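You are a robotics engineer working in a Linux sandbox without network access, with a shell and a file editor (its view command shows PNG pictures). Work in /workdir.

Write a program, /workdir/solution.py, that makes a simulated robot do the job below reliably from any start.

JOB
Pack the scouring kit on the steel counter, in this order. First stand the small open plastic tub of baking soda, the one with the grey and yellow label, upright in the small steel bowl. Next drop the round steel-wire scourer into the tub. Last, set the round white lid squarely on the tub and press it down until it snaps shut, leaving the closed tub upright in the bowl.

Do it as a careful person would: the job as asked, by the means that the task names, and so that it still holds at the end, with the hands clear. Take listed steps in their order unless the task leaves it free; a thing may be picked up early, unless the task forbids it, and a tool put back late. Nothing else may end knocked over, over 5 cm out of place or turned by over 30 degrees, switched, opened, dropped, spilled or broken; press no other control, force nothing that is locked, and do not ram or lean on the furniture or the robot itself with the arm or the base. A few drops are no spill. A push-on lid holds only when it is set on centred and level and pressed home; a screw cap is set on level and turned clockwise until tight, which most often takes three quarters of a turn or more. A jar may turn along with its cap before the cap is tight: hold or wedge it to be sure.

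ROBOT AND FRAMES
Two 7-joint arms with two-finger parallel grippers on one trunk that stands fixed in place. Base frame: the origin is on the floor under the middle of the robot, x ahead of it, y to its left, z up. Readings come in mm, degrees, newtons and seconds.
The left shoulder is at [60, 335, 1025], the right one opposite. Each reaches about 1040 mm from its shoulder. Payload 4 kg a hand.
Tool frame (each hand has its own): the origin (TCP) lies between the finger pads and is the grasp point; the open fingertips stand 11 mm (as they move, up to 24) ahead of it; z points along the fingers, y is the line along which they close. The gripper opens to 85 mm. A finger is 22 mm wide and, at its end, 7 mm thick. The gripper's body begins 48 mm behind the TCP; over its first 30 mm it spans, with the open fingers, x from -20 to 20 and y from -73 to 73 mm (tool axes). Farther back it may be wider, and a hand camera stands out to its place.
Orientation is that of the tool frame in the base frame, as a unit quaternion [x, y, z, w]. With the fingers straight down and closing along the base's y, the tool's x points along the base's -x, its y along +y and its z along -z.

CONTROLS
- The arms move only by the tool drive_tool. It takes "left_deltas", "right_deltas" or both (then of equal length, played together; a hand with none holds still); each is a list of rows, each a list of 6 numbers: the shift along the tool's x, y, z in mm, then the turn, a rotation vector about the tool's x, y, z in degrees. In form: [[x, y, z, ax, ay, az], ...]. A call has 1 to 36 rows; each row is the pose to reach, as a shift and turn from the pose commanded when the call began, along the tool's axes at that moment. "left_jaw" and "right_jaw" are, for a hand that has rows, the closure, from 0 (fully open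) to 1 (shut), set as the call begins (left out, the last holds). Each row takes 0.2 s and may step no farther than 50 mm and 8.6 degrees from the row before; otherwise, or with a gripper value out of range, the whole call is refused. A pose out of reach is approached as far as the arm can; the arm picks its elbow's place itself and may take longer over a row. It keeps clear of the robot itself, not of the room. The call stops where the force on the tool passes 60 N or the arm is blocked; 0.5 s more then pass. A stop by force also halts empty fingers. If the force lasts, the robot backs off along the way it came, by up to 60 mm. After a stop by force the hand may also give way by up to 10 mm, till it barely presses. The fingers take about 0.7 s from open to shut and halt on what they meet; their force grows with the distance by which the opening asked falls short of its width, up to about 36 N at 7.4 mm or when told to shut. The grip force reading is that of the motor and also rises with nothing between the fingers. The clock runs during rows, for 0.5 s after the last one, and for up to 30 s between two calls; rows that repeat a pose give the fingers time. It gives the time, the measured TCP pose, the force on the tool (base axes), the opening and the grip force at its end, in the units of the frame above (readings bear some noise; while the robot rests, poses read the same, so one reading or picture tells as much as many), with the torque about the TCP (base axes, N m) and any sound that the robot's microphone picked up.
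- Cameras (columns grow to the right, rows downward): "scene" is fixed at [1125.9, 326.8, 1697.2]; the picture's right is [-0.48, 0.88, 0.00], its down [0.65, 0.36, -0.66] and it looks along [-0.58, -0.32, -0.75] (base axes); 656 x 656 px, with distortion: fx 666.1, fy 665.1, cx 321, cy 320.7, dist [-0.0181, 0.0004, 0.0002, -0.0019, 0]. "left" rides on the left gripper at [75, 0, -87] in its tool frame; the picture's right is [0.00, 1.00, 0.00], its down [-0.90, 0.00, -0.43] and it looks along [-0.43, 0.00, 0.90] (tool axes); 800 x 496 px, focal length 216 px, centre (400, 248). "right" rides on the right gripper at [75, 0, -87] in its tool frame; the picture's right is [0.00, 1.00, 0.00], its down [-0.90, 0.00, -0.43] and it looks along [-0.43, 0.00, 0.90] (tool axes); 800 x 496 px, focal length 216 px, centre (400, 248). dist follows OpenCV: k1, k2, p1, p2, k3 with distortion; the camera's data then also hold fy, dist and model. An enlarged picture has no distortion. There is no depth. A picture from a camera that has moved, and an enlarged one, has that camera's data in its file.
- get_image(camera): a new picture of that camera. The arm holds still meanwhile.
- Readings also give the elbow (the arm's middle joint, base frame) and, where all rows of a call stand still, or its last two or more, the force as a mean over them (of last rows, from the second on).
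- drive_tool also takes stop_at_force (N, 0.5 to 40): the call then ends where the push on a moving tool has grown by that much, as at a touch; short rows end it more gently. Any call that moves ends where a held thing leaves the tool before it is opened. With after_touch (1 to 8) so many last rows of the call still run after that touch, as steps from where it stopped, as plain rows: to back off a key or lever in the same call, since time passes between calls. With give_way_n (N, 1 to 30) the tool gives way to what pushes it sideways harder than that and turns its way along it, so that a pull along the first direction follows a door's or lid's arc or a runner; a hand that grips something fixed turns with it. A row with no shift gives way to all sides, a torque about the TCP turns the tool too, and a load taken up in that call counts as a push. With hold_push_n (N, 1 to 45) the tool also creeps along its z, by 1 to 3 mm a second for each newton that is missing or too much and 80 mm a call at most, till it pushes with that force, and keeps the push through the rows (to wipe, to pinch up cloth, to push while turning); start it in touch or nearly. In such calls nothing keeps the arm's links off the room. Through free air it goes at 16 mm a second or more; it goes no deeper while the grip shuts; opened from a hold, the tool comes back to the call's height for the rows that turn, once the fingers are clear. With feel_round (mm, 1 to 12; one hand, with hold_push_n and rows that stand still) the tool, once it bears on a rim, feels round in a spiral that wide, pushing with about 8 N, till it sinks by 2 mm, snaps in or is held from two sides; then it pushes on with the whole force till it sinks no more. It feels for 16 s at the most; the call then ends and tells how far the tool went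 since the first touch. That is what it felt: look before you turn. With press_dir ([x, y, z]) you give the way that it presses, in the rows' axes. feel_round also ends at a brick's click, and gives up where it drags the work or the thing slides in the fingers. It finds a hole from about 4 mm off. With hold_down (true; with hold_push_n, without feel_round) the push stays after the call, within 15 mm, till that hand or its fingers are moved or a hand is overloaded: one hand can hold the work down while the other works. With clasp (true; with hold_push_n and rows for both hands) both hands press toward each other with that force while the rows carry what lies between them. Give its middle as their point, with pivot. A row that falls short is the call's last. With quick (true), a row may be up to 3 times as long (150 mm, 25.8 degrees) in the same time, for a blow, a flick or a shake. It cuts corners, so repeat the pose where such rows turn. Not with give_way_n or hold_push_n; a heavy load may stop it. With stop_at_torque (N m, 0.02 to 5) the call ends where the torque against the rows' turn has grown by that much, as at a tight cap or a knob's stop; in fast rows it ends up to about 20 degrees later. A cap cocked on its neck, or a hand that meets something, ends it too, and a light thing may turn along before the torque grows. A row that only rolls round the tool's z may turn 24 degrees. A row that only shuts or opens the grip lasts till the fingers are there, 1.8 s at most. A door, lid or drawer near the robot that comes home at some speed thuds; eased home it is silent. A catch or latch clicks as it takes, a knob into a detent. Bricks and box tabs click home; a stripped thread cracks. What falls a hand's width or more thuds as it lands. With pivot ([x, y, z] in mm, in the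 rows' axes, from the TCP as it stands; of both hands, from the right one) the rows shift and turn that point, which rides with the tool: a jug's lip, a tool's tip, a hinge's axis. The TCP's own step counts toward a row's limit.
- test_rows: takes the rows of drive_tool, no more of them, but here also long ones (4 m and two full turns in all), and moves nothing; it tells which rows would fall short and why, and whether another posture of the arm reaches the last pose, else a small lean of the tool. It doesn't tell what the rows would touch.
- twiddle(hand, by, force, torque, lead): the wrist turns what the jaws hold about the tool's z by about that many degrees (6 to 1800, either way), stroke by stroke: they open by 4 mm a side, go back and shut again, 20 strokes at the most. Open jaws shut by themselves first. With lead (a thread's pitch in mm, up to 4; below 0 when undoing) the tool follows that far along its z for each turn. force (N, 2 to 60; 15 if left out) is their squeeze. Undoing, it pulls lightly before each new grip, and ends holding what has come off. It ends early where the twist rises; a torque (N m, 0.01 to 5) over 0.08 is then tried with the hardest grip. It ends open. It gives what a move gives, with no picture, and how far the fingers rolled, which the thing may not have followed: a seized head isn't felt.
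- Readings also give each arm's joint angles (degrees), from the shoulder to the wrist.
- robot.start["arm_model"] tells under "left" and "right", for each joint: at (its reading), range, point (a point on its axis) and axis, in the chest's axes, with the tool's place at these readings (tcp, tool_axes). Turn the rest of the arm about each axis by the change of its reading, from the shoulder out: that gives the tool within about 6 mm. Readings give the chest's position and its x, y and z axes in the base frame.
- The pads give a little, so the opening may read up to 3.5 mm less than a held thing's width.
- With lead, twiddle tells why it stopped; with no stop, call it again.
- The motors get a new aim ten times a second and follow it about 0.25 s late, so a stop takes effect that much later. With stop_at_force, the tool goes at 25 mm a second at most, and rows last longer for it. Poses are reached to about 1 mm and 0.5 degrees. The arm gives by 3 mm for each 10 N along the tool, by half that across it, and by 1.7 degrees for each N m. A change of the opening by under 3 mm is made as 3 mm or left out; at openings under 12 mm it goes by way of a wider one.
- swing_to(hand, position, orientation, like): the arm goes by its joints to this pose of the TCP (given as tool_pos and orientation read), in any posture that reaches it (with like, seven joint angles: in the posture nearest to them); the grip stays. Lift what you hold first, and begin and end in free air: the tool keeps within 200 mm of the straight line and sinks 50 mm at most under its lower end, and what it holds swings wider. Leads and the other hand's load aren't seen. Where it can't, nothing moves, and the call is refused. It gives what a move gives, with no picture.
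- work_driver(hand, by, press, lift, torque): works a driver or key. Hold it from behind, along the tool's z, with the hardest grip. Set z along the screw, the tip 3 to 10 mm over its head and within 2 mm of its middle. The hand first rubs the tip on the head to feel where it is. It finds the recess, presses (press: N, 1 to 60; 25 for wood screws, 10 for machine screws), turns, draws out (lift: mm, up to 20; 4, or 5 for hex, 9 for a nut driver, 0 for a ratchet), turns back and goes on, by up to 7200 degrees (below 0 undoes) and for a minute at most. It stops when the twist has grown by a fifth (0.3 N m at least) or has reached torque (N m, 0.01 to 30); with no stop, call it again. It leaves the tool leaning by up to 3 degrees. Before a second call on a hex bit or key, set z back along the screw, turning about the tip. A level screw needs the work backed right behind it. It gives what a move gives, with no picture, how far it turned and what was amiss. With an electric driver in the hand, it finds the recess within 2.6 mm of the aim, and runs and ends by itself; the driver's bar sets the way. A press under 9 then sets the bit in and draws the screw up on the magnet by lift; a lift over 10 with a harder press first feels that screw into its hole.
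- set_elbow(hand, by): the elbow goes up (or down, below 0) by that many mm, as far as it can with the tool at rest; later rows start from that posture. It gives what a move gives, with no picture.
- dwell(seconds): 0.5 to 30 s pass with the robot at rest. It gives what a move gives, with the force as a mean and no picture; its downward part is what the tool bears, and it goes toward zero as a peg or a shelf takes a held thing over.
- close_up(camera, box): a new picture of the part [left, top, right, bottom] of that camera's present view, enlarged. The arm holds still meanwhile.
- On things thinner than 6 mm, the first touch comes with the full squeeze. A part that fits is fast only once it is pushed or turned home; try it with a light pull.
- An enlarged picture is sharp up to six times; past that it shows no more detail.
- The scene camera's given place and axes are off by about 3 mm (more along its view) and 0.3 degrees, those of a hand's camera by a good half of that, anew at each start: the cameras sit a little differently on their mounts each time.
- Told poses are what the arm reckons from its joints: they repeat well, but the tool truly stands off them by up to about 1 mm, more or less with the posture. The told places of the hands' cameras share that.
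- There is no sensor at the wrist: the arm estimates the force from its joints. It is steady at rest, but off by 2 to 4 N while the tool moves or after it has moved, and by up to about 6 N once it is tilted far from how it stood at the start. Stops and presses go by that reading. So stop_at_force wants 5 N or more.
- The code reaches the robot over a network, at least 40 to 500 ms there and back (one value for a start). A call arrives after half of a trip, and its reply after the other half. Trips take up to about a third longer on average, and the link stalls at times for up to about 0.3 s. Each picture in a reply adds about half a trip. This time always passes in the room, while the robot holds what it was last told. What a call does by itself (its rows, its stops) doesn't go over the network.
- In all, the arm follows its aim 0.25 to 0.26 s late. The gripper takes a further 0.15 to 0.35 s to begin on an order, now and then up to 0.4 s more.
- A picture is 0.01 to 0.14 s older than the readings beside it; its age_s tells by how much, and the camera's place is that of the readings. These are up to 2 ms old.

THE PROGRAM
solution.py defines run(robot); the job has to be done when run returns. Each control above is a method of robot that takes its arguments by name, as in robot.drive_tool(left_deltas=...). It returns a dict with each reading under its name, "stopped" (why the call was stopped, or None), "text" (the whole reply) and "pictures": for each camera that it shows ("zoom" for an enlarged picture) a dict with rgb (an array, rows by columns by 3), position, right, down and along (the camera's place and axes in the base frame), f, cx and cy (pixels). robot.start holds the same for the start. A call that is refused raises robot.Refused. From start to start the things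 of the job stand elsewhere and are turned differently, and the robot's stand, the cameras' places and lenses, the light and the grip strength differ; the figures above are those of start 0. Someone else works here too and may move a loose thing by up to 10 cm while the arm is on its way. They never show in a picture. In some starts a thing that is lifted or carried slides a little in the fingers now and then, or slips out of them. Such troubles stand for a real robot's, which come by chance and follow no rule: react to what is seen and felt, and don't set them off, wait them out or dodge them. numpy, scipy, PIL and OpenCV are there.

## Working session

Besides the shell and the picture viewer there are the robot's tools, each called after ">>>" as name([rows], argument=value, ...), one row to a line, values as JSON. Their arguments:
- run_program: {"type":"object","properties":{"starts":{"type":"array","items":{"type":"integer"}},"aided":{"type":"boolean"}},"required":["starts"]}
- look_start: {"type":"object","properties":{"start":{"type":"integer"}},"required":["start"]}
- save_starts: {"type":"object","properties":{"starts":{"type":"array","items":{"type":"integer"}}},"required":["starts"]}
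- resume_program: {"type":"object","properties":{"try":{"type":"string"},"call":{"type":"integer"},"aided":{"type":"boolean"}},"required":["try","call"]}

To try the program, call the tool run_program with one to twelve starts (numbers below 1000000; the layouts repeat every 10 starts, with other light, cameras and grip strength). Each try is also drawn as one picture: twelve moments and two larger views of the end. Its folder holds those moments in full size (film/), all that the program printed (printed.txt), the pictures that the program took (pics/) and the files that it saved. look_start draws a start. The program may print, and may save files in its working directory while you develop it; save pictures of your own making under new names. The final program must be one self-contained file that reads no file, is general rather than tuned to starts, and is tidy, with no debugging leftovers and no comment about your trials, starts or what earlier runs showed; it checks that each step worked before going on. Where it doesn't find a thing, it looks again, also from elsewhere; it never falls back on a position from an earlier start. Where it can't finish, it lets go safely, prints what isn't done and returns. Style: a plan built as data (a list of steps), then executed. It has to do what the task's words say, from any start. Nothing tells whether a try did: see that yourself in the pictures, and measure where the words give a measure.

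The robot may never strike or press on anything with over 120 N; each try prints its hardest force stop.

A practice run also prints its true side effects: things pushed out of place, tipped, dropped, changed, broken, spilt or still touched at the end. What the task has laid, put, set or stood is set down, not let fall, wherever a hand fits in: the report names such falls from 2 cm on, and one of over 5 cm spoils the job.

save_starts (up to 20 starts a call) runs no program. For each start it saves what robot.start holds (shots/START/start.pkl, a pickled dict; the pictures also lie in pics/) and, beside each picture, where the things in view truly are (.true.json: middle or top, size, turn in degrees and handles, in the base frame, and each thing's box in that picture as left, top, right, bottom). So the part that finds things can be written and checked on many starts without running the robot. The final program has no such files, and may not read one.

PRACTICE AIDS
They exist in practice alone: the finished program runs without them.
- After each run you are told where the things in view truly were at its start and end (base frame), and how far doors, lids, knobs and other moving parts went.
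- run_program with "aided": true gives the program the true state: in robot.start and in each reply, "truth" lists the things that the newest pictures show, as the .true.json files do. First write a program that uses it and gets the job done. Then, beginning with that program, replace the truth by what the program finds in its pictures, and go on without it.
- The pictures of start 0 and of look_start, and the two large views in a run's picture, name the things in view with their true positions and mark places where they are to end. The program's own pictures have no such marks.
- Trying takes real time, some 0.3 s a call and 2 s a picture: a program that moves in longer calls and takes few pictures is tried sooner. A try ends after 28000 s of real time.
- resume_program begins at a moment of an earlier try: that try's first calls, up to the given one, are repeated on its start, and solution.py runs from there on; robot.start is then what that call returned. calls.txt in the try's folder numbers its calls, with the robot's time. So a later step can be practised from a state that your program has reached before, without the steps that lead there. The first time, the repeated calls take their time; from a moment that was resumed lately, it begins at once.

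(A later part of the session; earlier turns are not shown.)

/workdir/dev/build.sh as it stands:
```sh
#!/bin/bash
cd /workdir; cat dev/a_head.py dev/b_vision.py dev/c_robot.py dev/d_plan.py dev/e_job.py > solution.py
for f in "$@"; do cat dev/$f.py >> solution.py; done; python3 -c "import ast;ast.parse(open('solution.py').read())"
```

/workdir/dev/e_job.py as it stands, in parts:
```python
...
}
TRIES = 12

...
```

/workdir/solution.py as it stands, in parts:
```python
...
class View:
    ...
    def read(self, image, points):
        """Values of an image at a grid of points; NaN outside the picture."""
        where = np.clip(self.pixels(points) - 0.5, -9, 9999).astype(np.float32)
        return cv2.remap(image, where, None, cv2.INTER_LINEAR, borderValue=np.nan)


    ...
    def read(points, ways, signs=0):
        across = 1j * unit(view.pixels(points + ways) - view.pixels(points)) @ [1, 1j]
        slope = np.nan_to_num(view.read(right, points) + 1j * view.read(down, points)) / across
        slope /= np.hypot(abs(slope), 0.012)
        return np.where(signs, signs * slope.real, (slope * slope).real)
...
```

View /workdir/runs/120_start145/film.png

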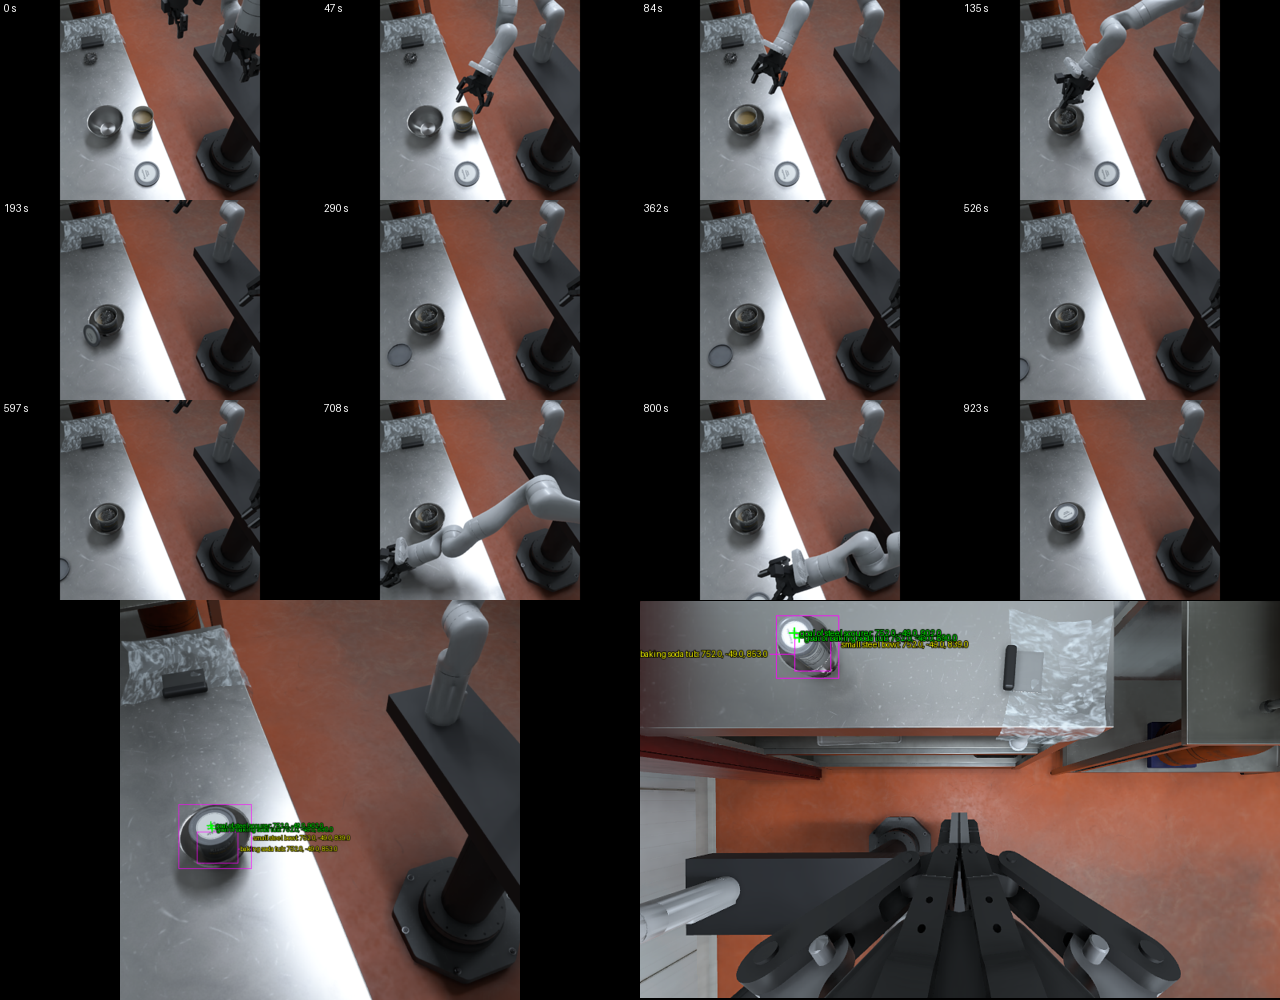

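```bash
cd /workdir; sed -n 1,440p solution.py
```

```text
"""Pack the scouring kit: tub into the bowl, scourer into the tub, lid snapped on.

Lengths are in mm, angles in degrees, all places in the robot's base frame.
"""
from dataclasses import dataclass, field, replace
from itertools import product

import cv2
import numpy as np
from scipy.ndimage import gaussian_filter1d
from scipy.optimize import least_squares
from scipy.spatial.transform import Rotation

UP = np.array([0.0, 0.0, 1.0])
FLAT = np.array([1.0, 1.0, 0.0])
HANDS = ("left", "right")


# --------------------------------------------------------------------------- the things

@dataclass(frozen=True)
class Ring:
    """A circle that shows on a thing, `drop` below its top."""
    radius: float
    drop: float
    order: int    # 1: a step, 2: a thin line
    sign: int     # +1: more inside or on the line than around it, -1: less
    shade: str = "bright"
    width: float = 0.35


@dataclass(frozen=True)
class Shape:
    radius: float
    height: float
    enough: float          # the support that a fit needs to be believed
    outline: Ring = None   # what shows from afar
    rings: tuple = ()      # what shows in an enlarged picture
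    inner: tuple = ()      # what may show deep inside
    blur: float = 0.12     # how ill-defined the rings are


TUB_RIM = Ring(42.3, 0.2, 2, +1)
POWDER = Ring(39.25, 28.5, 1, +1, "tan")
LID_LABEL = Ring(32.0, 2.0, 1, +1)
LID_SKIRT = Ring(44.9, 0.0, 2, +1, width=1.4)
SHAPES = {
    "tub": Shape(43.0, 85.5, 0.45, TUB_RIM, (TUB_RIM,), (POWDER,)),
    "bowl": Shape(71.5, 69.0, 0.40, Ring(69.0, 1.0, 2, +1), (Ring(67.0, 1.5, 1, -1),), blur=0.3),
    "lid": Shape(47.0, 9.6, 0.60, LID_LABEL, (LID_LABEL, Ring(29.7, 2.0, 2, -1))),
    "scourer": Shape(37.0, 35.0, 0.55),
    "fallen tub": Shape(43.0, 85.5, 0.53, None, (Ring(43.0, 0.0, 1, 0), Ring(41.5, 12.0, 1, +1),
                                                 Ring(38.0, 80.0, 1, -1), Ring(37.3, 85.5, 1, 0))),
    "upturned lid": Shape(47.0, 9.6, 0.60, LID_SKIRT, (LID_SKIRT,), blur=0.4),
    "leaning lid": Shape(47.0, 9.6, 0.35),
}


@dataclass
class Thing:
    """Where a thing is: the middle of its top and the direction of its axis."""
    kind: str
    top: np.ndarray
    axis: np.ndarray = field(default_factory=UP.copy)
    support: float = 0.0

    @property
    def foot(self):
        return self.top - SHAPES[self.kind].height * self.axis

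    @property
    def middle(self):
        return (self.top + self.foot) / 2

    @property
    def lean(self):
        return angle(self.axis, UP)


# --------------------------------------------------------------------------- geometry

def unit(vector):
    return vector / np.linalg.norm(vector, axis=-1, keepdims=True)


def angle(a, b):
    return float(np.degrees(np.arccos(np.clip(unit(a) @ unit(b), -1, 1))))


def apart(a, b):
    """Level distance between two points."""
    return float(np.linalg.norm((a - b)[:2]))


def heading(azimuth):
    return np.array([np.cos(np.radians(azimuth)), np.sin(np.radians(azimuth)), 0.0])


def bearing(vector):
    return float(np.degrees(np.arctan2(vector[1], vector[0])))


def fallen_tub(middle, azimuth):
    axis = unit(heading(azimuth) + 0.07 * UP)
    return Thing("fallen tub", middle + SHAPES["tub"].height / 2 * axis, axis)


def resting(kind, place):
    """A thing as it rests on a place."""
    return fallen_tub(place + 40.3 * UP, 0.0) if kind == "fallen tub" else Thing(kind, place + SHAPES[kind].height * UP)


def attitude(azimuth, tilt):
    """Tool axes: fingers leaning `tilt` from straight down towards `azimuth`, camera on top."""
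    sin, cos = np.sin(np.radians(tilt)), np.cos(np.radians(tilt))
    x, z = cos * heading(azimuth) + sin * UP, sin * heading(azimuth) - cos * UP
    return np.column_stack([x, np.cross(z, x), z])


def turn_onto(a, b):
    """The smallest rotation that takes direction a to direction b."""
    return Rotation.align_vectors([b], [a])[0].as_matrix()


def spokes(axis, count):
    """Unit vectors spread evenly round an axis."""
    phi = np.linspace(0, 2 * np.pi, count, endpoint=False)
    return np.column_stack([np.cos(phi), np.sin(phi), 0 * phi]) @ turn_onto(UP, axis).T


# --------------------------------------------------------------------------- pictures

SPOKES = 120     # directions in which a ring is looked for


class View:
    """A picture with its camera; reads brightness and colour at points of the room."""

    def __init__(self, picture):
        self.eye = np.array(picture["position"], float)
        self.axes = np.array([picture["right"], picture["down"], picture["along"]], float)
        self.focal = np.array([picture["f"], picture.get("fy", picture["f"])], float)
        self.middle = np.array([picture["cx"], picture["cy"]], float)
        self.dist = picture.get("dist", np.zeros(5))
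        logs = np.log(picture["rgb"].astype(np.float32) + 12)
        self.size = np.array(logs.shape[1::-1])
        self.bright = logs.mean(axis=2)
        self.tan = (logs[..., 0] + logs[..., 1]) / 2 - logs[..., 2] - abs(logs[..., 0] - logs[..., 1])

    def pixels(self, points):
        local = (points - self.eye) @ self.axes.T
        x, y = np.moveaxis(local[..., :2] / np.maximum(local[..., 2:], 1.0), -1, 0)
        k1, k2, p1, p2, _ = self.dist
        r2 = np.minimum(x * x + y * y, 4.0)
        radial = 1 + k1 * r2 + k2 * r2 * r2
        bent = np.stack([x * radial + 2 * p1 * x * y + p2 * (r2 + 2 * x * x),
                         y * radial + 2 * p2 * x * y + p1 * (r2 + 2 * y * y)], axis=-1)
        return bent * self.focal + self.middle

    def grain(self, point):
        """The width that a pixel has at a point."""
        return max((point - self.eye) @ self.axes[2], 1.0) / self.focal[0]

    def meet(self, sights, point, normal):
        """Where sight lines meet a plane."""
        return self.eye + sights * ((point - self.eye) @ normal / (sights @ normal))[..., None]

    def read(self, image, points):
        """Values of an image at a grid of points; NaN outside the picture."""
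        where = np.clip(self.pixels(points) - 0.5, -9, 9999).astype(np.float32)
        return cv2.remap(image, where, None, cv2.INTER_LINEAR, borderValue=np.nan)


def level_grid(xs, ys, z):
    return np.stack(np.broadcast_arrays(xs[:, None], ys[None, :], z), axis=-1)


def blurred(image, width):
    return cv2.GaussianBlur(image, (0, 0), width)


def filtered(image, kernel):
    return cv2.filter2D(image.astype(np.float32), -1, (kernel / np.abs(kernel).sum()).astype(np.float32))


def polar(radius, cell):
    """Distance and direction of each cell of a square kernel."""
    steps = np.arange(-int(radius / cell) - 3, int(radius / cell) + 4) * cell
    x, y = np.meshgrid(steps, steps, indexing="ij")
    return np.hypot(x, y), np.arctan2(y, x)


def circle_map(image, radius, cell, bright_inside):
    """For each cell, how well the image's edges follow a circle round it (1 at best)."""
    image = blurred(image, 0.7)
    slope = np.nan_to_num(np.gradient(image, axis=0) + 1j * np.gradient(image, axis=1))
    slope /= np.hypot(abs(slope), 0.015)
    r, phi = polar(radius, cell)
    band = np.exp(-0.5 * ((r - radius) / (0.6 * cell)) ** 2)
    slope, phi = (-slope, phi) if bright_inside else (slope ** 2, 2 * phi)
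    return 2 / np.pi * (filtered(slope.real, band * np.cos(phi)) + filtered(slope.imag, band * np.sin(phi)))


def likeness(view, kind, xs, ys, ground):
    """For each place of a grid, how much the view looks as if the thing stood there."""
    shape, cell = SHAPES[kind], xs[1] - xs[0]
    if kind in ("scourer", "fallen tub"):
        image = view.read(view.bright, level_grid(xs, ys, ground + 0.55 * shape.height))
        r, _ = polar(shape.radius + 20, cell)
        rough = np.minimum(np.nan_to_num(np.hypot(*np.gradient(image))), 0.2) / 0.2
        inner = filtered(rough, (r > 12) & (r < shape.radius - 3))
        if kind == "fallen tub":
            return inner
        outer = filtered(rough, (r > shape.radius + 8) & (r < shape.radius + 20))
        return 0.6 * (inner - outer) + 0.5 * circle_map(-image, shape.radius, cell, True)
    ring = shape.outline
    grid = level_grid(xs, ys, ground + shape.height - ring.drop)
    image = view.read(view.bright, grid)
    score = circle_map(image * ring.sign, ring.radius, cell, ring.order == 1)
    if kind == "tub":
        r, _ = polar(shape.radius, cell)
        tan = np.nan_to_num(view.read(view.tan, grid)) > np.median(view.tan) + 0.15
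        score *= 0.4 + np.minimum(3 * filtered(tan, r < shape.radius - 3), 0.6)
    return score


def novelty(now, before, kind, xs, ys, ground):
    """For each place of a grid, the share of a thing's outline in which a fixed camera's view has changed."""
    shape = SHAPES[kind]
    grid = level_grid(xs, ys, ground + shape.height / 2)
    changed = abs(np.nan_to_num(now.read(now.bright, grid) - before.read(before.bright, grid))) > 0.12
    return filtered(changed, polar(shape.radius, xs[1] - xs[0])[0] < shape.radius)


def candidates(views, kind, ground, before=None, cell=2.5, count=4):
    """The likeliest places of a thing, best first; rather where the last view differs from the one `before`."""
    xs, ys = np.arange(250, 1150, cell), np.arange(-750, 750, cell)
    maps = [cv2.dilate(likeness(view, kind, xs, ys, ground), np.ones((3, 3))) for view in views]
    score = blurred(np.sum(np.maximum(maps, 0) ** 2, axis=0), 1.0)
    if before:
        score *= 0.05 + novelty(views[-1], before, kind, xs, ys, ground) ** 2
    found = []
    for _ in range(count):
        i, j = np.unravel_index(score.argmax(), score.shape)
        found.append(replace(resting(kind, np.array([xs[i], ys[j], ground])), support=score[i, j]))
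        score[np.hypot(xs[:, None] - xs[i], ys[None, :] - ys[j]) < (40 if before else 25)] = 0
    return found


def counter_height(views):
    """Roughly, the height at which the round things line up best in all views."""
    def agreement(z):
        return sum(candidates(views, kind, z, cell=4.0, count=1)[0].support for kind in ("tub", "bowl", "lid"))
    return max(np.arange(690.0, 931.0, 12.0), key=agreement)


def through_mouth(view, thing, sights):
    """Which sight lines pass in through a thing's open top."""
    passes = view.meet(sights, thing.top, thing.axis)
    return np.linalg.norm(passes - thing.top, axis=-1) < SHAPES[thing.kind].radius - 4


def trace(view, thing, ring, reach):
    """Sight lines to the points of a ring that show within `reach` of where it is expected."""
    centre = thing.top - ring.drop * thing.axis
    step = max(0.6 * view.grain(centre), 0.1)
    half = int((1.5 * reach + 2 + 3 * ring.width) / step)
    offsets = np.arange(-half, half + 1) * step
    fine = spokes(thing.axis, 5 * SPOKES)
    points = centre + (ring.radius + offsets)[None, :, None] * fine[:, None, :]
    profiles = view.read(getattr(view, ring.shade), points).reshape(SPOKES, 5, -1).mean(axis=1)
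    width = max(1.8, max(min(reach / 4, 1.2), ring.width) / step)
    response = np.nan_to_num(gaussian_filter1d(profiles, width, order=ring.order, mode="nearest"))
    response = np.maximum(-ring.sign * response * width ** ring.order, 0)
    floor = 0.004 + 2 * np.percentile(response, 60, axis=1, keepdims=True)
    votes = response / (response + 2 * floor)

    shifts = np.linspace(-reach, reach, 2 * int(min(reach / (width * step), 14)) + 3)
    trials = np.array(list(product(shifts, shifts, shifts[abs(shifts) <= reach / 3])))
    phi = (np.arange(SPOKES) + 0.4) * 2 * np.pi / SPOKES
    paths = trials @ np.array([np.cos(phi), np.sin(phi), np.ones(SPOKES)]) / step + len(offsets) // 2
    paths = np.clip(np.round(paths).astype(int), 1, len(offsets) - 2)
    rows = np.arange(SPOKES)
    path = paths[votes[rows, paths].sum(axis=1).argmax()]

    near = abs(np.arange(len(offsets)) - path[:, None]) <= 1.2 * width + (shifts[1] - shifts[0]) / step / 2
    peak = np.clip((response * near).argmax(axis=1), 1, len(offsets) - 2)
    before, at, after = (response[rows, peak + k] for k in (-1, 0, 1))
    good = (at > floor[:, 0]) & (at > before) & (at >= after)
    radii = ring.radius + offsets[peak] + step * (after - before) / np.maximum(2 * (2 * at - before - after), 1e-9)
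    sights = centre + radii[:, None] * fine[2::5] - view.eye
    return sights[good & through_mouth(view, thing, sights)] if ring in SHAPES[thing.kind].inner else sights[good]


def fit_rings(view, guess, reach=12.0, lean=0.05):
    """Refine a round thing's pose, whose place may be off by `reach` and its axis by `lean`."""
    shape = SHAPES[guess.kind]
    start = np.append(guess.top, guess.axis[:2] / guess.axis[2])
    slack = np.array([10.0, np.radians(lean), np.radians(lean)])

    def posed(pose):
        return Thing(guess.kind, pose[:3].copy(), unit(np.append(pose[3:], 1.0)))

    def misses(pose, traces):
        thing, parts = posed(pose), []
        for ring, sights in traces:
            centre = thing.top - ring.drop * thing.axis
            parts.append(np.linalg.norm(view.meet(sights, centre, thing.axis) - centre, axis=1) - ring.radius)
        return np.concatenate(parts) / (shape.blur + 0.5 * view.grain(guess.top))

    def softened(pose, traces):
        miss = misses(pose, traces)
        return np.concatenate([miss / np.sqrt(1 + miss * miss / 2), (pose[2:] - start[2:]) / slack])

    def settled(pose):
        for span, rings in ((reach, shape.rings[:1]), (2.5, shape.rings[:1] + shape.inner),
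                            (1.0, shape.rings + shape.inner)):
            traces = [(ring, trace(view, posed(pose), ring, span + ring.drop * slack[1])) for ring in rings]
            pose = least_squares(softened, pose, x_scale=[1, 1, 1, 0.02, 0.02], args=(traces,)).x
        hits = sum(np.sum(abs(misses(pose, [(ring, sights)])) < 1.5) * (0.3 if ring in shape.inner else 1.0)
                   for ring, sights in traces)
        return replace(posed(pose), support=float(hits / (SPOKES * len(shape.rings))))

    fits = []
    for nearer in (0.0, 0.05, -0.05):
        fits.append(settled(start + np.append(nearer * (view.eye - guess.top), [0, 0])))
        if fits[-1].support > 0.9:
            break
    return max(fits, key=lambda fit: fit.support)


def bare_powder(view, tub):
    """The share of the powder's surface in sight that nothing covers."""
    radii = np.arange(3.0, POWDER.radius - 2)
    points = tub.top - POWDER.drop * tub.axis + radii[:, None, None] * spokes(tub.axis, SPOKES)
    tan = view.read(blurred(view.tan, 1.5), points) > np.median(view.tan) + 0.12
    weights = radii[:, None] * through_mouth(view, tub, points - view.eye)
    return float((tan * weights).sum() / max(weights.sum(), 1.0))


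def fit_scourer(view, guess, **_):
    """Centre a guess on the patch of tangled fine lines; support is how much of the scourer that fills."""
    shape, cell = SHAPES["scourer"], 0.5
    span = np.arange(-75, 75.1, cell)
    grid = level_grid(guess.top[0] + span, guess.top[1] + span, guess.top[2] - 0.45 * shape.height)
    image = np.log(np.exp(view.read(view.bright, grid)) + 40)
    detail = np.nan_to_num(blurred(image, 0.9) - blurred(image, 2.2))
    slope = np.gradient(detail, axis=0) + 1j * np.gradient(detail, axis=1)
    way = slope**2 / (abs(slope) + 1e-6)
    tangle = blurred(abs(slope), 4) - np.hypot(blurred(way.real, 4), blurred(way.imag, 4))
    wiry = np.clip((tangle - 0.005) / 0.004, 0, 1)
    r, _ = polar(shape.radius + 14, cell)
    score = (filtered(wiry, (r > 12) & (r < shape.radius))
             - 0.7 * filtered(wiry, (r > shape.radius + 4) & (r < shape.radius + 14)))
    i, j = np.unravel_index(blurred(score, 6).argmax(), score.shape)
    return Thing("scourer", np.append(grid[i, j, :2], guess.top[2]), support=float(score[i, j]))


def edge_reader(view, width):
    """A function that tells how clearly edges run along `ways` at `points`, 1 at best; signs tell the bright side."""
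    down, right = np.gradient(blurred(view.bright, width) * width)

    def read(points, ways, signs=0):
        across = 1j * unit(view.pixels(points + ways) - view.pixels(points)) @ [1, 1j]
        slope = np.nan_to_num(view.read(right, points) + 1j * view.read(down, points)) / across
        slope /= np.hypot(abs(slope), 0.012)
        return np.where(signs, signs * slope.real, (slope * slope).real)
    return read


def fallen_edges(view, tub):
    """Points on a fallen tub's edges in sight, the way across each edge, and to which side it gets brighter."""
    rings, sight, edges = SHAPES[tub.kind].rings, view.eye - tub.middle, []
    for ring, outward in zip(rings, (1, 0, 0, -1)):
        for spoke in spokes(tub.axis, 48):
            point = tub.top - ring.drop * tub.axis + ring.radius * spoke
            if unit(view.eye - point) @ spoke > 0.15 or outward * (view.eye - point) @ tub.axis > 0:
                edges.append((point, np.cross(spoke, tub.axis), ring.sign))
    towards = sight - sight @ tub.axis * tub.axis
    graze = min(rings[1].radius / np.linalg.norm(towards), 1.0)
    for side, share in product((1, -1), np.linspace(0, 1, 18)):
        spoke = graze * unit(towards) + side * np.sqrt(1 - graze**2) * np.cross(tub.axis, unit(towards))
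        radius, drop = (np.interp(share, [0, 1], [getattr(r, key) for r in rings[1:3]]) for key in ("radius", "drop"))
        edges.append((tub.top - drop * tub.axis + radius * spoke, tub.axis, 0))
    return (np.array(column) for column in zip(*edges))


def fit_fallen(view, guess, **_):
    """Try places and headings round a guess for a tub on its side; support is how well its edges show."""
    middle, azimuth, reach, turn = guess.middle, 0.0, 33.0, 180.0
    for cell in (3.0, 1.0, 0.4):
        read = edge_reader(view, max((0.5 * cell + 0.3) / view.grain(middle), 1.0))
        span = np.arange(-reach, reach + cell / 2, cell)
        shifts, fits = level_grid(span, span, 0.0).reshape(-1, 3), []
        for trial in azimuth + np.arange(-turn, turn + cell, 2 * cell):
            points, ways, signs = fallen_edges(view, fallen_tub(middle, trial))
            scores = read(points + shifts[:, None], ways, signs).mean(axis=1)
            fits.append((scores.max(), trial, middle + shifts[scores.argmax()]))
        support, azimuth, middle = max(fits, key=lambda fit: fit[0])
        reach, turn = 1.2 * cell, 2 * cell
    return replace(fallen_tub(middle, azimuth), support=float(support))


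def leaning_lid(views, bowl):
    """The likeliest pose of a lid on its edge against the bowl; support is how well its outline shows."""
    shape, fits = SHAPES["leaning lid"], []
    readers = [edge_reader(view, 1.5 / view.grain(bowl.top)) for view in views]
    errors = np.array(list(product((-3.0, 0.0, 3.0), repeat=3)))[:, None]
    for outward, (distance, slope) in product(spokes(UP, 90), ((81, 0.34), (86, 0.46))):
        lid = Thing("leaning lid", bowl.top + distance * outward - 22 * UP, unit(outward + slope * UP))
        rim, supports = spokes(lid.axis, 36), []
        for view, read in zip(views, readers):
            sight = view.eye - lid.top
            points = lid.top + shape.radius * rim - np.outer((rim @ sight) * (lid.axis @ sight) > 0, lid.top - lid.foot)
            hidden = (points[:, 2] < bowl.top[2]) & through_mouth(view, bowl, points - view.eye)
            supports.append((read(points + errors, np.cross(rim, lid.axis)) * ~hidden).mean(axis=1).max())
        fits.append(replace(lid, support=float(np.mean(supports))))
    return max(fits, key=lambda fit: fit.support)


def fit_lid(view, guess, reach=14.0, lean=0.05):
    """Find the label within `reach` in the plane of the guess, and refine the pose from there."""
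    across, along = spokes(guess.axis, 4)[:2]
    span = np.arange(-90, 90.1, 2.0)
    shifts = span[:, None, None] * across + span[None, :, None] * along
    score = circle_map(view.read(view.bright, guess.top + shifts), LID_LABEL.radius, 2.0, True)
    near = np.linalg.norm(shifts, axis=-1) <= reach
    return fit_rings(view, replace(guess, top=guess.top + shifts[near][score[near].argmax()]), lean=lean)


def fit_upturned(view, guess, **_):
    """The faint rim tells its distance only roughly, so the lid is taken to lie at the height guessed."""
    lid = fit_rings(view, guess)
    return replace(lid, top=view.meet(lid.top - view.eye, guess.top, UP)) if abs(lid.top - guess.top)[2] < 25 else lid


def fit(kind):
    special = {"scourer": fit_scourer, "lid": fit_lid, "fallen tub": fit_fallen, "upturned lid": fit_upturned}
    return special.get(kind, fit_rings)
```

```bash
cd /workdir && sed -n 440,575p solution.py; echo ......; sed -n 866,1062p solution.py
```

```text
def pad_edges():
    """Points (tool frame) on the edges of the open finger pads, and on which side each is brighter."""
    runs = (((-11.0, 42.5, -20.0), (-11.0, 42.5, 5.0), -1),     # lower edge
            ((-6.0, 42.5, 11.0), (7.0, 42.5, 11.0), -1),        # tip
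            ((11.0, 44.0, -20.0), (11.0, 44.0, 5.0), +1))       # where the rubber meets the metal
    points = np.concatenate([np.linspace(start, end, 12) for start, end, _ in runs])
    signs = np.repeat([sign for *_, sign in runs], 12)
    return np.concatenate([points, points * [1, -1, 1]]), np.concatenate([signs, -signs])


def find_mount(view, position, axes):
    """From the open pads, where a hand camera truly sits (tool frame), and how well the pads showed."""
    points, signs = pad_edges()
    shift = np.zeros(3)
    for reach, steps, width in ((9.0, 19, 4.0), (1.5, 13, 2.0), (0.4, 9, 1.5)):
        slope = np.gradient(blurred(view.bright, width), axis=1) * width
        trials = shift + np.array(list(product(np.linspace(-reach, reach, steps), repeat=3)))
        rise = signs * np.nan_to_num(view.read(slope, position + (points - trials[:, None]) @ axes.T))
        scores = (rise / (abs(rise) + 0.08)).mean(axis=1)
        shift = trials[scores.argmax()]
    return (view.eye - position) @ axes + shift, scores.max()


# --------------------------------------------------------------------------- the robot

UPPER_ARM, FOREARM, WRIST_TO_TCP = 420.8, 314.3, 309.5
OPEN = 85.0     # the jaws' widest opening
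SHUT_TIP = np.array([-11.0, 0.0, 24.5])     # the lower corner of the shut fingers, in the tool frame
TOUCH = 6.0     # the force (N) that tells of a touch that is sought
GUARD = 8.0     # the force that ends a move close to things


class Failure(Exception):
    """The job can't be finished."""


class Setback(Failure):
    """Something went wrong that a new try may mend; the named things have to be found anew."""

    def __init__(self, words, *names):
        super().__init__(words)
        self.names = names


class Lost(Setback):
    """A thing was moved, or slipped: nothing speaks against the route."""


class Link:
    """The robot's controls, with its latest readings and the sounds heard so far."""

    def __init__(self, robot):
        self.robot, self.readings, self.sounds = robot, dict(robot.start), []

    def call(self, control, **arguments):
        try:
            reply = getattr(self.robot, control)(**arguments)
        except self.robot.Refused as refusal:
            raise Setback(f"{control} was refused: {refusal}") from refusal
        self.readings.update(reply)
        if reply.get("heard"):
            self.sounds.append(str(reply["heard"]))
        return reply

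    def heard(self, word):
        return any(word in sound for sound in self.sounds)


class Arm:
    def __init__(self, link, hand):
        self.link, self.hand = link, hand
        self.outward = 1 if hand == "left" else -1
        self.shoulder = np.add(link.readings["chest position"], [60.0, 335.0 * self.outward, 0.0])

    @property
    def position(self):
        return np.array(self.link.readings[f"{self.hand}_tool_pos"], float)

    @property
    def axes(self):
        return Rotation.from_quat(self.link.readings[f"{self.hand}_orientation"]).as_matrix()

    @property
    def width(self):
        return self.link.readings[f"{self.hand}_grip_width"]

    @property
    def grips_firmly(self):
        return self.link.readings[f"{self.hand}_grip_force"] > 8

    def inward(self, point, reach):
        """The level shift that brings a point to within some reach of the shoulder."""
        return np.clip(apart(point, self.shoulder) - reach, 0, 100) * unit(FLAT * (self.shoulder - point))

    def posture(self, position, axes):
        """Rough joint angles, elbow up, for a pose; None where it is out of easy reach."""
        wrist = position - WRIST_TO_TCP * axes[:, 2] - self.shoulder
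        span = np.linalg.norm(wrist)
        if not (300 < span < 724 and wrist[0] > 100):
            return None
        pan = np.degrees(np.arctan2(wrist[1], wrist[0]))
        lift = np.radians(angle(wrist, UP)) - np.arccos((UPPER_ARM**2 + span**2 - FOREARM**2) / (2 * UPPER_ARM * span))
        upper = UPPER_ARM * (np.sin(lift) * heading(pan) + np.cos(lift) * UP)
        if angle(wrist - upper, axes[:, 2]) > 108:
            return None
        bend = angle(upper, wrist - upper)
        nod = angle(axes[:, 2], UP) - np.degrees(lift) - bend
        return [float(a) for a in (-self.outward * pan, np.degrees(lift), 0, bend, 0, nod, 0)]

    def drive(self, rows, jaw=None, **options):
        if jaw is not None:
            options[f"{self.hand}_jaw"] = float(1 - jaw / OPEN)
        return self.link.call("drive_tool", **{f"{self.hand}_deltas": np.asarray(rows, float).tolist()}, **options)

    def row(self, position, axes=None):
        """The shift and turn from the present pose to another."""
        turn = Rotation.from_matrix(np.eye(3) if axes is None else self.axes.T @ axes)
        return np.append((position - self.position) @ self.axes, turn.as_rotvec(degrees=True))

    def can_follow(self, poses):
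        rows = [self.row(*pose).tolist() for pose in poses]
        return "fall short" not in self.link.call("test_rows", **{f"{self.hand}_deltas": rows})["text"]

    def move(self, position, axes=None, step=24.0, touch=None):
        """Go straight to a pose at about `step` mm a row. Tells whether something stopped the hand."""
        row = self.row(position, axes)
        count = min(int(max(np.linalg.norm(row[:3]) / step, np.linalg.norm(row[3:]) / 4)) + 1, 36)
        done = np.arange(1, count + 1) / count
        if touch:
            return bool(self.drive(np.outer(done, row), stop_at_force=touch)["stopped"])
        return bool(self.drive(np.outer(done * done * (3 - 2 * done), row))["stopped"])

    def go(self, position, axes=None, step=24.0, touch=None):
        """Move through free air, and make sure of arriving."""
......
        self.misses = 0        # setbacks that call for another route

    @property
    def arm(self):
        return self.stance.arm

    @property
    def camera(self):
        return self.cameras[self.arm.hand]

    @property
    def planner(self):
        return Planner(self.arms, self.things, self.ground, 11.25 * (self.misses % 2))

    def aloft(self, point, extra=0.0):
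        return at_height(point, self.ground + CRUISE + extra)

    def off_bowl(self, point, distance):
        """The level shift that takes a point to at least some distance from the bowl's middle."""
        outward = FLAT * (point - self.things["bowl"].top)
        return np.clip(distance - np.linalg.norm(outward), 0, 60) * unit(outward)

    # ---- seeing

    def inspect(self, guess, camera=None, sag=0.0, **slack):
        """A thing's pose from an enlarged picture; None if it isn't about where guessed, or up to `sag` lower."""
        def merit(found):
            """The powder's edge can pass for a rim farther down, so the higher fit is preferred."""
            return found.support - angle(found.axis, guess.axis) / 50 + found.top[2] / 150

        view = (camera or self.camera).close_up(guess)
        fits = [fit(guess.kind)(view, replace(guess, top=guess.top - drop * UP), **slack)
                for drop in np.arange(0, max(sag - 5, 1), 14)]
        return max((found for found in fits if found.support >= SHAPES[guess.kind].enough
                    and -25 < guess.top[2] - found.top[2] < max(sag, 25)), key=merit, default=None)

    def mistaken(self, found, eye):
        """White rims can pass for each other along the sight line, and the bowl for what lies overturned."""
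        if found.kind in OVERTURNED.values() and apart(found.middle, self.things["bowl"].top) < 88:
            return True
        rims = [self.things[name].top for name in ("tub", "lid") if name in self.things]
        return found.kind not in ("bowl", "scourer") and any(angle(found.top - eye, rim - eye) < 1.5 for rim in rims)

    def search(self, kind, views, before=None):
        """Look for a kind of thing all over the counter; None if it doesn't show."""
        for guess in candidates(views, kind, self.ground, before):
            near, far = sorted((self.cameras[hand] for hand in HANDS), key=lambda c: apart(c.whole.eye, guess.top))
            for camera in (near, self.cameras["scene"], far):
                found = self.inspect(guess, camera)
                if found and not self.mistaken(found, camera.whole.eye):
                    return found
        return None

    def search_round_bowl(self):
        """Look for the lid on its edge against the bowl; None if it doesn't show."""
        bowl = self.things["bowl"]
        surroundings = bowl.middle + 130 * spokes(UP, 16)
        found = leaning_lid([camera.enlarge(surroundings) for camera in self.cameras.values()], bowl)
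        return found if found.support >= SHAPES[found.kind].enough else None

    def pictures(self):
        return [camera.picture() for camera in self.cameras.values()]

    def overview(self, lookout):
        self.park(lookout)
        return self.pictures()

    def survey(self):
        """Find the counter's height and all the things, from one lookout after another."""
        for lookout in LOOKOUTS:
            views = self.overview(lookout)
            for hand in HANDS:
                self.cameras[hand].calibrate()
            if not self.things:
                self.untouched, self.ground = views[-1], counter_height(views)
            for name in NAMES:
                found = self.things.get(name) or self.search(name, views)
                if found:
                    self.things[name] = found
                feet = [thing.foot[2] for thing in self.things.values() if thing.kind != "scourer"]
                self.ground = float(np.median(feet or self.ground))
            if len(self.things) == len(NAMES):
                return
        raise Setback("not found: " + ", ".join(name for name in NAMES if name not in self.things))

    def find(self, name):
        """A thing's pose. If it isn't known, it is looked for from one lookout after another."""
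        for lookout in LOOKOUTS:
            if name not in self.things:
                views = self.overview(lookout)
                found = self.search(name, views)
                if not found and name == "lid":
                    found = self.search_round_bowl()
                if not found and name in OVERTURNED:
                    found = self.search(OVERTURNED[name], views, self.untouched)
                if found:
                    self.things[name] = found
        if name not in self.things:
            raise Failure(f"the {name} is nowhere to be seen")
        return self.things[name]

    def look_for(self, guess, looks, **slack):
        """A thing's pose as seen from close by, from one place after another; None if it doesn't show."""
        places = [self.aloft(self.stance.point(guess.top, *look)) for look in looks]
        for place in filter(self.stance.reaches, places):
            self.arm.go(place, self.stance.axes)
            seen = self.inspect(guess, **slack)
            if seen:
                return seen
        return None

    def look_at(self, name, looks):
        """Measure a thing anew that should be about where it was."""
        seen = self.look_for(self.things[name], looks, lean=0.05 if name == "bowl" else 5.0)
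        if not seen:
            raise Lost(f"the {name} is not where it was", name)
        self.things[name] = seen
        return seen

    def see_bowl(self):
        """Make sure that the bowl, with all in it, is still under the hand that hides most of it."""
        bowl = self.things["bowl"]
        for camera in sorted(self.cameras.values(), key=lambda camera: camera is not self.camera):
            seen = fit_rings(camera.close_up(bowl), bowl, reach=8.0)
            if seen.support > 0.28 and apart(seen.top, bowl.top) < (8 if camera is self.camera else 14):
                return
        raise Lost("the bowl is not where it was", "bowl", "tub")

    def carried(self):
        """The load's pose in the room."""
        axes = self.arm.axes
        return replace(self.load, top=self.arm.position + axes @ self.load.top, axis=axes @ self.load.axis)

    def hold(self, thing):
        axes = self.arm.axes
        self.load = replace(thing, top=(thing.top - self.arm.position) @ axes, axis=thing.axis @ axes)

    def sag(self):
        """How far the load has slid down in the fingers."""
        return self.arm.position[2] - self.carried().top[2] - GRIPS[self.load.kind].up

    def part(self):
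        self.load, self.parting = None, self.arm.position

    def see_load(self):
        """Make sure that the load is still in the hand, and see how it sits there."""
        guess = self.carried()
        seen = self.inspect(guess, sag=GRIPS[guess.kind].sag - self.sag(), lean=8.0)
        held = seen and apart(seen.top, guess.top) < 25 if guess.kind == "scourer" else self.arm.grips_firmly
        if not held:
            self.part()
            self.bowl_home = self.bowl_home or self.things.get("bowl")
            raise Lost(f"the {guess.kind} slipped out of the fingers")
        self.hold(seen or guess)

    # ---- moving

    def rise(self, extra=0.0):
        aim = self.aloft(self.arm.position, extra)
        if self.arm.position[2] < aim[2] - 2:
            self.arm.move(aim, step=14.0)

    def park(self, pose):
        """Take both empty hands to a pose and its mirror image, the one at work first."""
        place, azimuth, tilt = pose
        if self.stance:
            self.rise(50)
        for arm in sorted(self.arms, key=lambda arm: arm.position[2]):
            position = np.array(place, float) * [1, arm.outward, 1]
            if np.linalg.norm(arm.position - position) > 10:
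                arm.swing(position, attitude(azimuth * arm.outward, tilt))
        self.stance = None

    def choose(self, routes):
        """Settle on the best route that the arm can follow, from where it is or else from rest."""
        def open_to(route):
            return route.taking.arm.can_follow(route.poses)

        routes = sorted(routes, key=lambda route: route.cost)
        if not routes:
            raise Setback("no hand reaches there")
        best = routes[0]
        if not (self.stance and self.arm is best.taking.arm and open_to(best)):
            self.park(REST)
            best = next(filter(open_to, routes[:25]), best)
        self.route, self.stance = best, best.giving

    def bring(self, top, axis=UP, **manner):
        """Take the load's top to a place, with its axis as given."""
        axes = turn_onto(self.stance.axes @ self.load.axis, axis) @ self.stance.axes
        self.arm.go(top - axes @ self.load.top, axes, **manner)

    def feel_down(self, depth):
        """Go down slowly till the hand or its load bears on something. Tells whether it does."""
        return self.arm.move(self.arm.position - depth * UP, step=1.2, touch=TOUCH)

    def back_out(self, distance=STAND_OFF):
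```

```bash
cd /workdir && sed -i 's/^TRIES = 12$/TRIES = 20/' dev/e_job.py && dev/build.sh && diff dev/solution_120.py solution.py; cp solution.py dev/solution_121.py; python3 -c "import ast;ast.parse(open('solution.py').read())" && echo ok
```

```text
1432c1432
< TRIES = 12
---
> TRIES = 20
ok
```

>>> run_program(starts=[160,161,162,163,164,165,166,167,168,169,170,171])

```text
start 160: the program ran to its end; ended at 281 s after 146 calls; force stops 0; side effects: none; picture: runs/121_start160/film.png
truly, at the start (base frame, mm): baking soda tub middle [787.0, -154.0, 847.0], turned -60.0 degrees; small steel bowl middle [851.0, 103.0, 839.0], turned -41.0 degrees; steel scourer middle [667.0, -2.0, 822.0], turned 145.0 degrees
truly, at the end (base frame, mm): baking soda tub middle [847.0, 99.0, 853.0], turned -40.0 degrees; small steel bowl middle [847.0, 99.0, 839.0], turned -44.0 degrees; steel scourer middle [849.0, 96.0, 850.0]
Done: stand the tub in the bowl.
Done: drop the scourer into the tub.
Done: snap the lid onto the tub.

start 161: the program ran to its end; ended at 224 s after 135 calls; force stops 0; side effects: none; picture: runs/121_start161/film.png
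truly, at the start (base frame, mm): baking soda tub middle [802.0, -23.0, 847.0], turned -35.0 degrees; small steel bowl middle [534.0, 158.0, 839.0], turned -38.0 degrees; steel scourer middle [649.0, -311.0, 822.0], turned 45.0 degrees
truly, at the end (base frame, mm): baking soda tub middle [531.0, 156.0, 853.0], turned -34.0 degrees; small steel bowl middle [531.0, 156.0, 839.0], turned -37.0 degrees; steel scourer middle [527.0, 155.0, 852.0]
Done: stand the tub in the bowl.
Done: drop the scourer into the tub.
Done: snap the lid onto the tub.

start 162: the program ran to its end; ended at 209 s after 133 calls; force stops 0; side effects: none; picture: runs/121_start162/film.png
truly, at the start (base frame, mm): baking soda tub middle [797.0, -9.0, 847.0], turned -98.0 degrees; small steel bowl middle [808.0, 171.0, 839.0], turned 39.0 degrees; steel scourer middle [540.0, -329.0, 822.0], turned 13.0 degrees; lid middle [539.0, 300.0, 809.0], turned -90.0 degrees
truly, at the end (base frame, mm): baking soda tub middle [804.0, 173.0, 853.0], turned -95.0 degrees; small steel bowl middle [804.0, 173.0, 839.0], turned 40.0 degrees; steel scourer middle [803.0, 173.0, 869.0]
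Done: stand the tub in the bowl.
Done: drop the scourer into the tub.
Done: snap the lid onto the tub.

start 163: the program ran to its end; ended at 222 s after 134 calls; force stops 0; side effects: none; picture: runs/121_start163/film.png
truly, at the start (base frame, mm): baking soda tub middle [654.0, -219.0, 847.0], turned -14.0 degrees; small steel bowl middle [810.0, 90.0, 839.0], turned -25.0 degrees; steel scourer middle [670.0, -90.0, 822.0], turned 31.0 degrees; lid middle [513.0, 200.0, 809.0], turned -90.0 degrees
truly, at the end (base frame, mm): baking soda tub middle [804.0, 89.0, 853.0], turned 4.0 degrees; small steel bowl middle [804.0, 89.0, 839.0], turned -27.0 degrees; steel scourer middle [804.0, 89.0, 851.0]
Done: stand the tub in the bowl.
Done: drop the scourer into the tub.
Done: snap the lid onto the tub.

start 164: the program ran to its end; ended at 195 s after 130 calls; force stops 0; side effects: none; picture: runs/121_start164/film.png
truly, at the start (base frame, mm): baking soda tub middle [693.0, 85.0, 847.0], turned -143.0 degrees; small steel bowl middle [865.0, 295.0, 839.0], turned -118.0 degrees; steel scourer middle [824.0, -186.0, 822.0], turned -128.0 degrees
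truly, at the end (base frame, mm): baking soda tub middle [863.0, 296.0, 853.0], turned -141.0 degrees; small steel bowl middle [863.0, 296.0, 839.0], turned -117.0 degrees; steel scourer middle [862.0, 297.0, 869.0]
Done: stand the tub in the bowl.
Done: drop the scourer into the tub.
Done: snap the lid onto the tub.

start 165: the program ran to its end; ended at 255 s after 140 calls; force stops 0; side effects: none; picture: runs/121_start165/film.png
truly, at the start (base frame, mm): baking soda tub middle [620.0, 0.0, 847.0], turned -171.0 degrees; small steel bowl middle [763.0, -36.0, 839.0], turned -91.0 degrees; steel scourer middle [762.0, -475.0, 822.0], turned 82.0 degrees; lid middle [668.0, 200.0, 809.0], turned -90.0 degrees
truly, at the end (base frame, mm): baking soda tub middle [759.0, -38.0, 853.0], turned -170.0 degrees; small steel bowl middle [759.0, -38.0, 839.0], turned -91.0 degrees; steel scourer middle [758.0, -39.0, 852.0]
Done: stand the tub in the bowl.
Done: drop the scourer into the tub.
Done: snap the lid onto the tub.

start 166: the program ran to its end; ended at 254 s after 205 calls; force stops 0; side effects: tub/cap on the floor; picture: runs/121_start166/film.png
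truly, at the start (base frame, mm): baking soda tub middle [968.0, -35.0, 847.0], turned -25.0 degrees; small steel bowl middle [771.0, 132.0, 839.0], turned -29.0 degrees; steel scourer middle [814.0, -54.0, 822.0], turned 29.0 degrees
truly, at the end (base frame, mm): baking soda tub middle [769.0, 132.0, 853.0], turned 0.0 degrees; small steel bowl middle [770.0, 132.0, 839.0], turned -27.0 degrees; steel scourer middle [766.0, 131.0, 851.0]
Done: stand the tub in the bowl.
Done: drop the scourer into the tub.
Trying again to snap the lid onto the tub: the lid slipped out of the fingers.
Not done (the lid is nowhere to be seen): snap the lid onto the tub

start 167: the program ran to its end; ended at 233 s after 133 calls; force stops 0; side effects: none; picture: runs/121_start167/film.png
truly, at the start (base frame, mm): baking soda tub middle [827.0, -165.0, 847.0], turned 49.0 degrees; small steel bowl middle [798.0, 170.0, 839.0], turned -80.0 degrees; steel scourer middle [741.0, -327.0, 822.0], turned -34.0 degrees
truly, at the end (base frame, mm): baking soda tub middle [791.0, 171.0, 853.0], turned 72.0 degrees; small steel bowl middle [791.0, 171.0, 839.0], turned -80.0 degrees; steel scourer middle [789.0, 170.0, 849.0]
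Done: stand the tub in the bowl.
Done: drop the scourer into the tub.
Done: snap the lid onto the tub.

start 168: the program ran to its end; ended at 451 s after 328 calls; force stops 0; side effects: none; picture: runs/121_start168/film.png
truly, at the start (base frame, mm): baking soda tub middle [712.0, -172.0, 847.0], turned 130.0 degrees; small steel bowl middle [762.0, 263.0, 839.0], turned -17.0 degrees; steel scourer middle [421.0, -304.0, 822.0], turned 135.0 degrees; lid middle [518.0, 250.0, 809.0], turned -90.0 degrees
truly, at the end (base frame, mm): baking soda tub middle [757.0, 264.0, 853.0], turned -176.0 degrees; small steel bowl middle [758.0, 264.0, 839.0], turned -17.0 degrees; steel scourer middle [758.0, 264.0, 869.0]
Trying again to stand the tub in the bowl: the tub slipped out of the fingers.
Done: stand the tub in the bowl.
Done: drop the scourer into the tub.
Trying again to snap the lid onto the tub: the lid slipped out of the fingers.
Tipping the lid off the bowl.
Setting the upturned lid right.
Not done (the lid is nowhere to be seen): snap the lid onto the tub

start 169: the program ran to its end; ended at 379 s after 208 calls; force stops 0; side effects: none; picture: runs/121_start169/film.png
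truly, at the start (base frame, mm): baking soda tub middle [731.0, -91.0, 847.0], turned -61.0 degrees; small steel bowl middle [928.0, 161.0, 839.0], turned 102.0 degrees; steel scourer middle [853.0, -106.0, 822.0], turned -32.0 degrees; lid middle [639.0, 250.0, 809.0], turned -90.0 degrees
truly, at the end (base frame, mm): baking soda tub middle [922.0, 163.0, 853.0], turned -43.0 degrees; small steel bowl middle [922.0, 163.0, 839.0], turned 103.0 degrees; steel scourer middle [919.0, 165.0, 852.0]
Trying again to stand the tub in the bowl: the tub slipped out of the fingers.
Done: stand the tub in the bowl.
Trying again to drop the scourer into the tub: the scourer is not where it was.
Done: drop the scourer into the tub.
Trying again to snap the lid onto the tub: the lid slipped out of the fingers.
Done: snap the lid onto the tub.

start 170: the program ran to its end; ended at 231 s after 135 calls; force stops 0; side effects: none; picture: runs/121_start170/film.png
truly, at the start (base frame, mm): baking soda tub middle [787.0, -154.0, 847.0], turned -60.0 degrees; small steel bowl middle [851.0, 103.0, 839.0], turned -41.0 degrees; steel scourer middle [667.0, -2.0, 822.0], turned 145.0 degrees
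truly, at the end (base frame, mm): baking soda tub middle [847.0, 99.0, 853.0], turned -38.0 degrees; small steel bowl middle [847.0, 99.0, 839.0], turned -42.0 degrees; steel scourer middle [847.0, 99.0, 856.0]
Done: stand the tub in the bowl.
Done: drop the scourer into the tub.
Done: snap the lid onto the tub.

start 171: the program ran to its end; ended at 504 s after 277 calls; force stops 0; side effects: none; picture: runs/121_start171/film.png
truly, at the start (base frame, mm): baking soda tub middle [802.0, -23.0, 847.0], turned -35.0 degrees; small steel bowl middle [534.0, 158.0, 839.0], turned -38.0 degrees; steel scourer middle [649.0, -311.0, 822.0], turned 45.0 degrees; lid middle [600.0, 334.0, 809.0], turned -90.0 degrees
truly, at the end (base frame, mm): baking soda tub middle [530.0, 155.0, 853.0], turned -45.0 degrees; small steel bowl middle [530.0, 155.0, 839.0], turned -37.0 degrees; steel scourer middle [528.0, 153.0, 848.0]
Trying again to stand the tub in the bowl: the tub slipped out of the fingers.
Done: stand the tub in the bowl.
Trying again to drop the scourer into the tub: the scourer is not where it was.
Done: drop the scourer into the tub.
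Trying again to snap the lid onto the tub: the lid slipped out of the fingers.
Trying again to snap the lid onto the tub: the lid slipped out of the fingers.
Trying again to snap the lid onto the tub: the lid slipped out of the fingers.
Done: snap the lid onto the tub.
```

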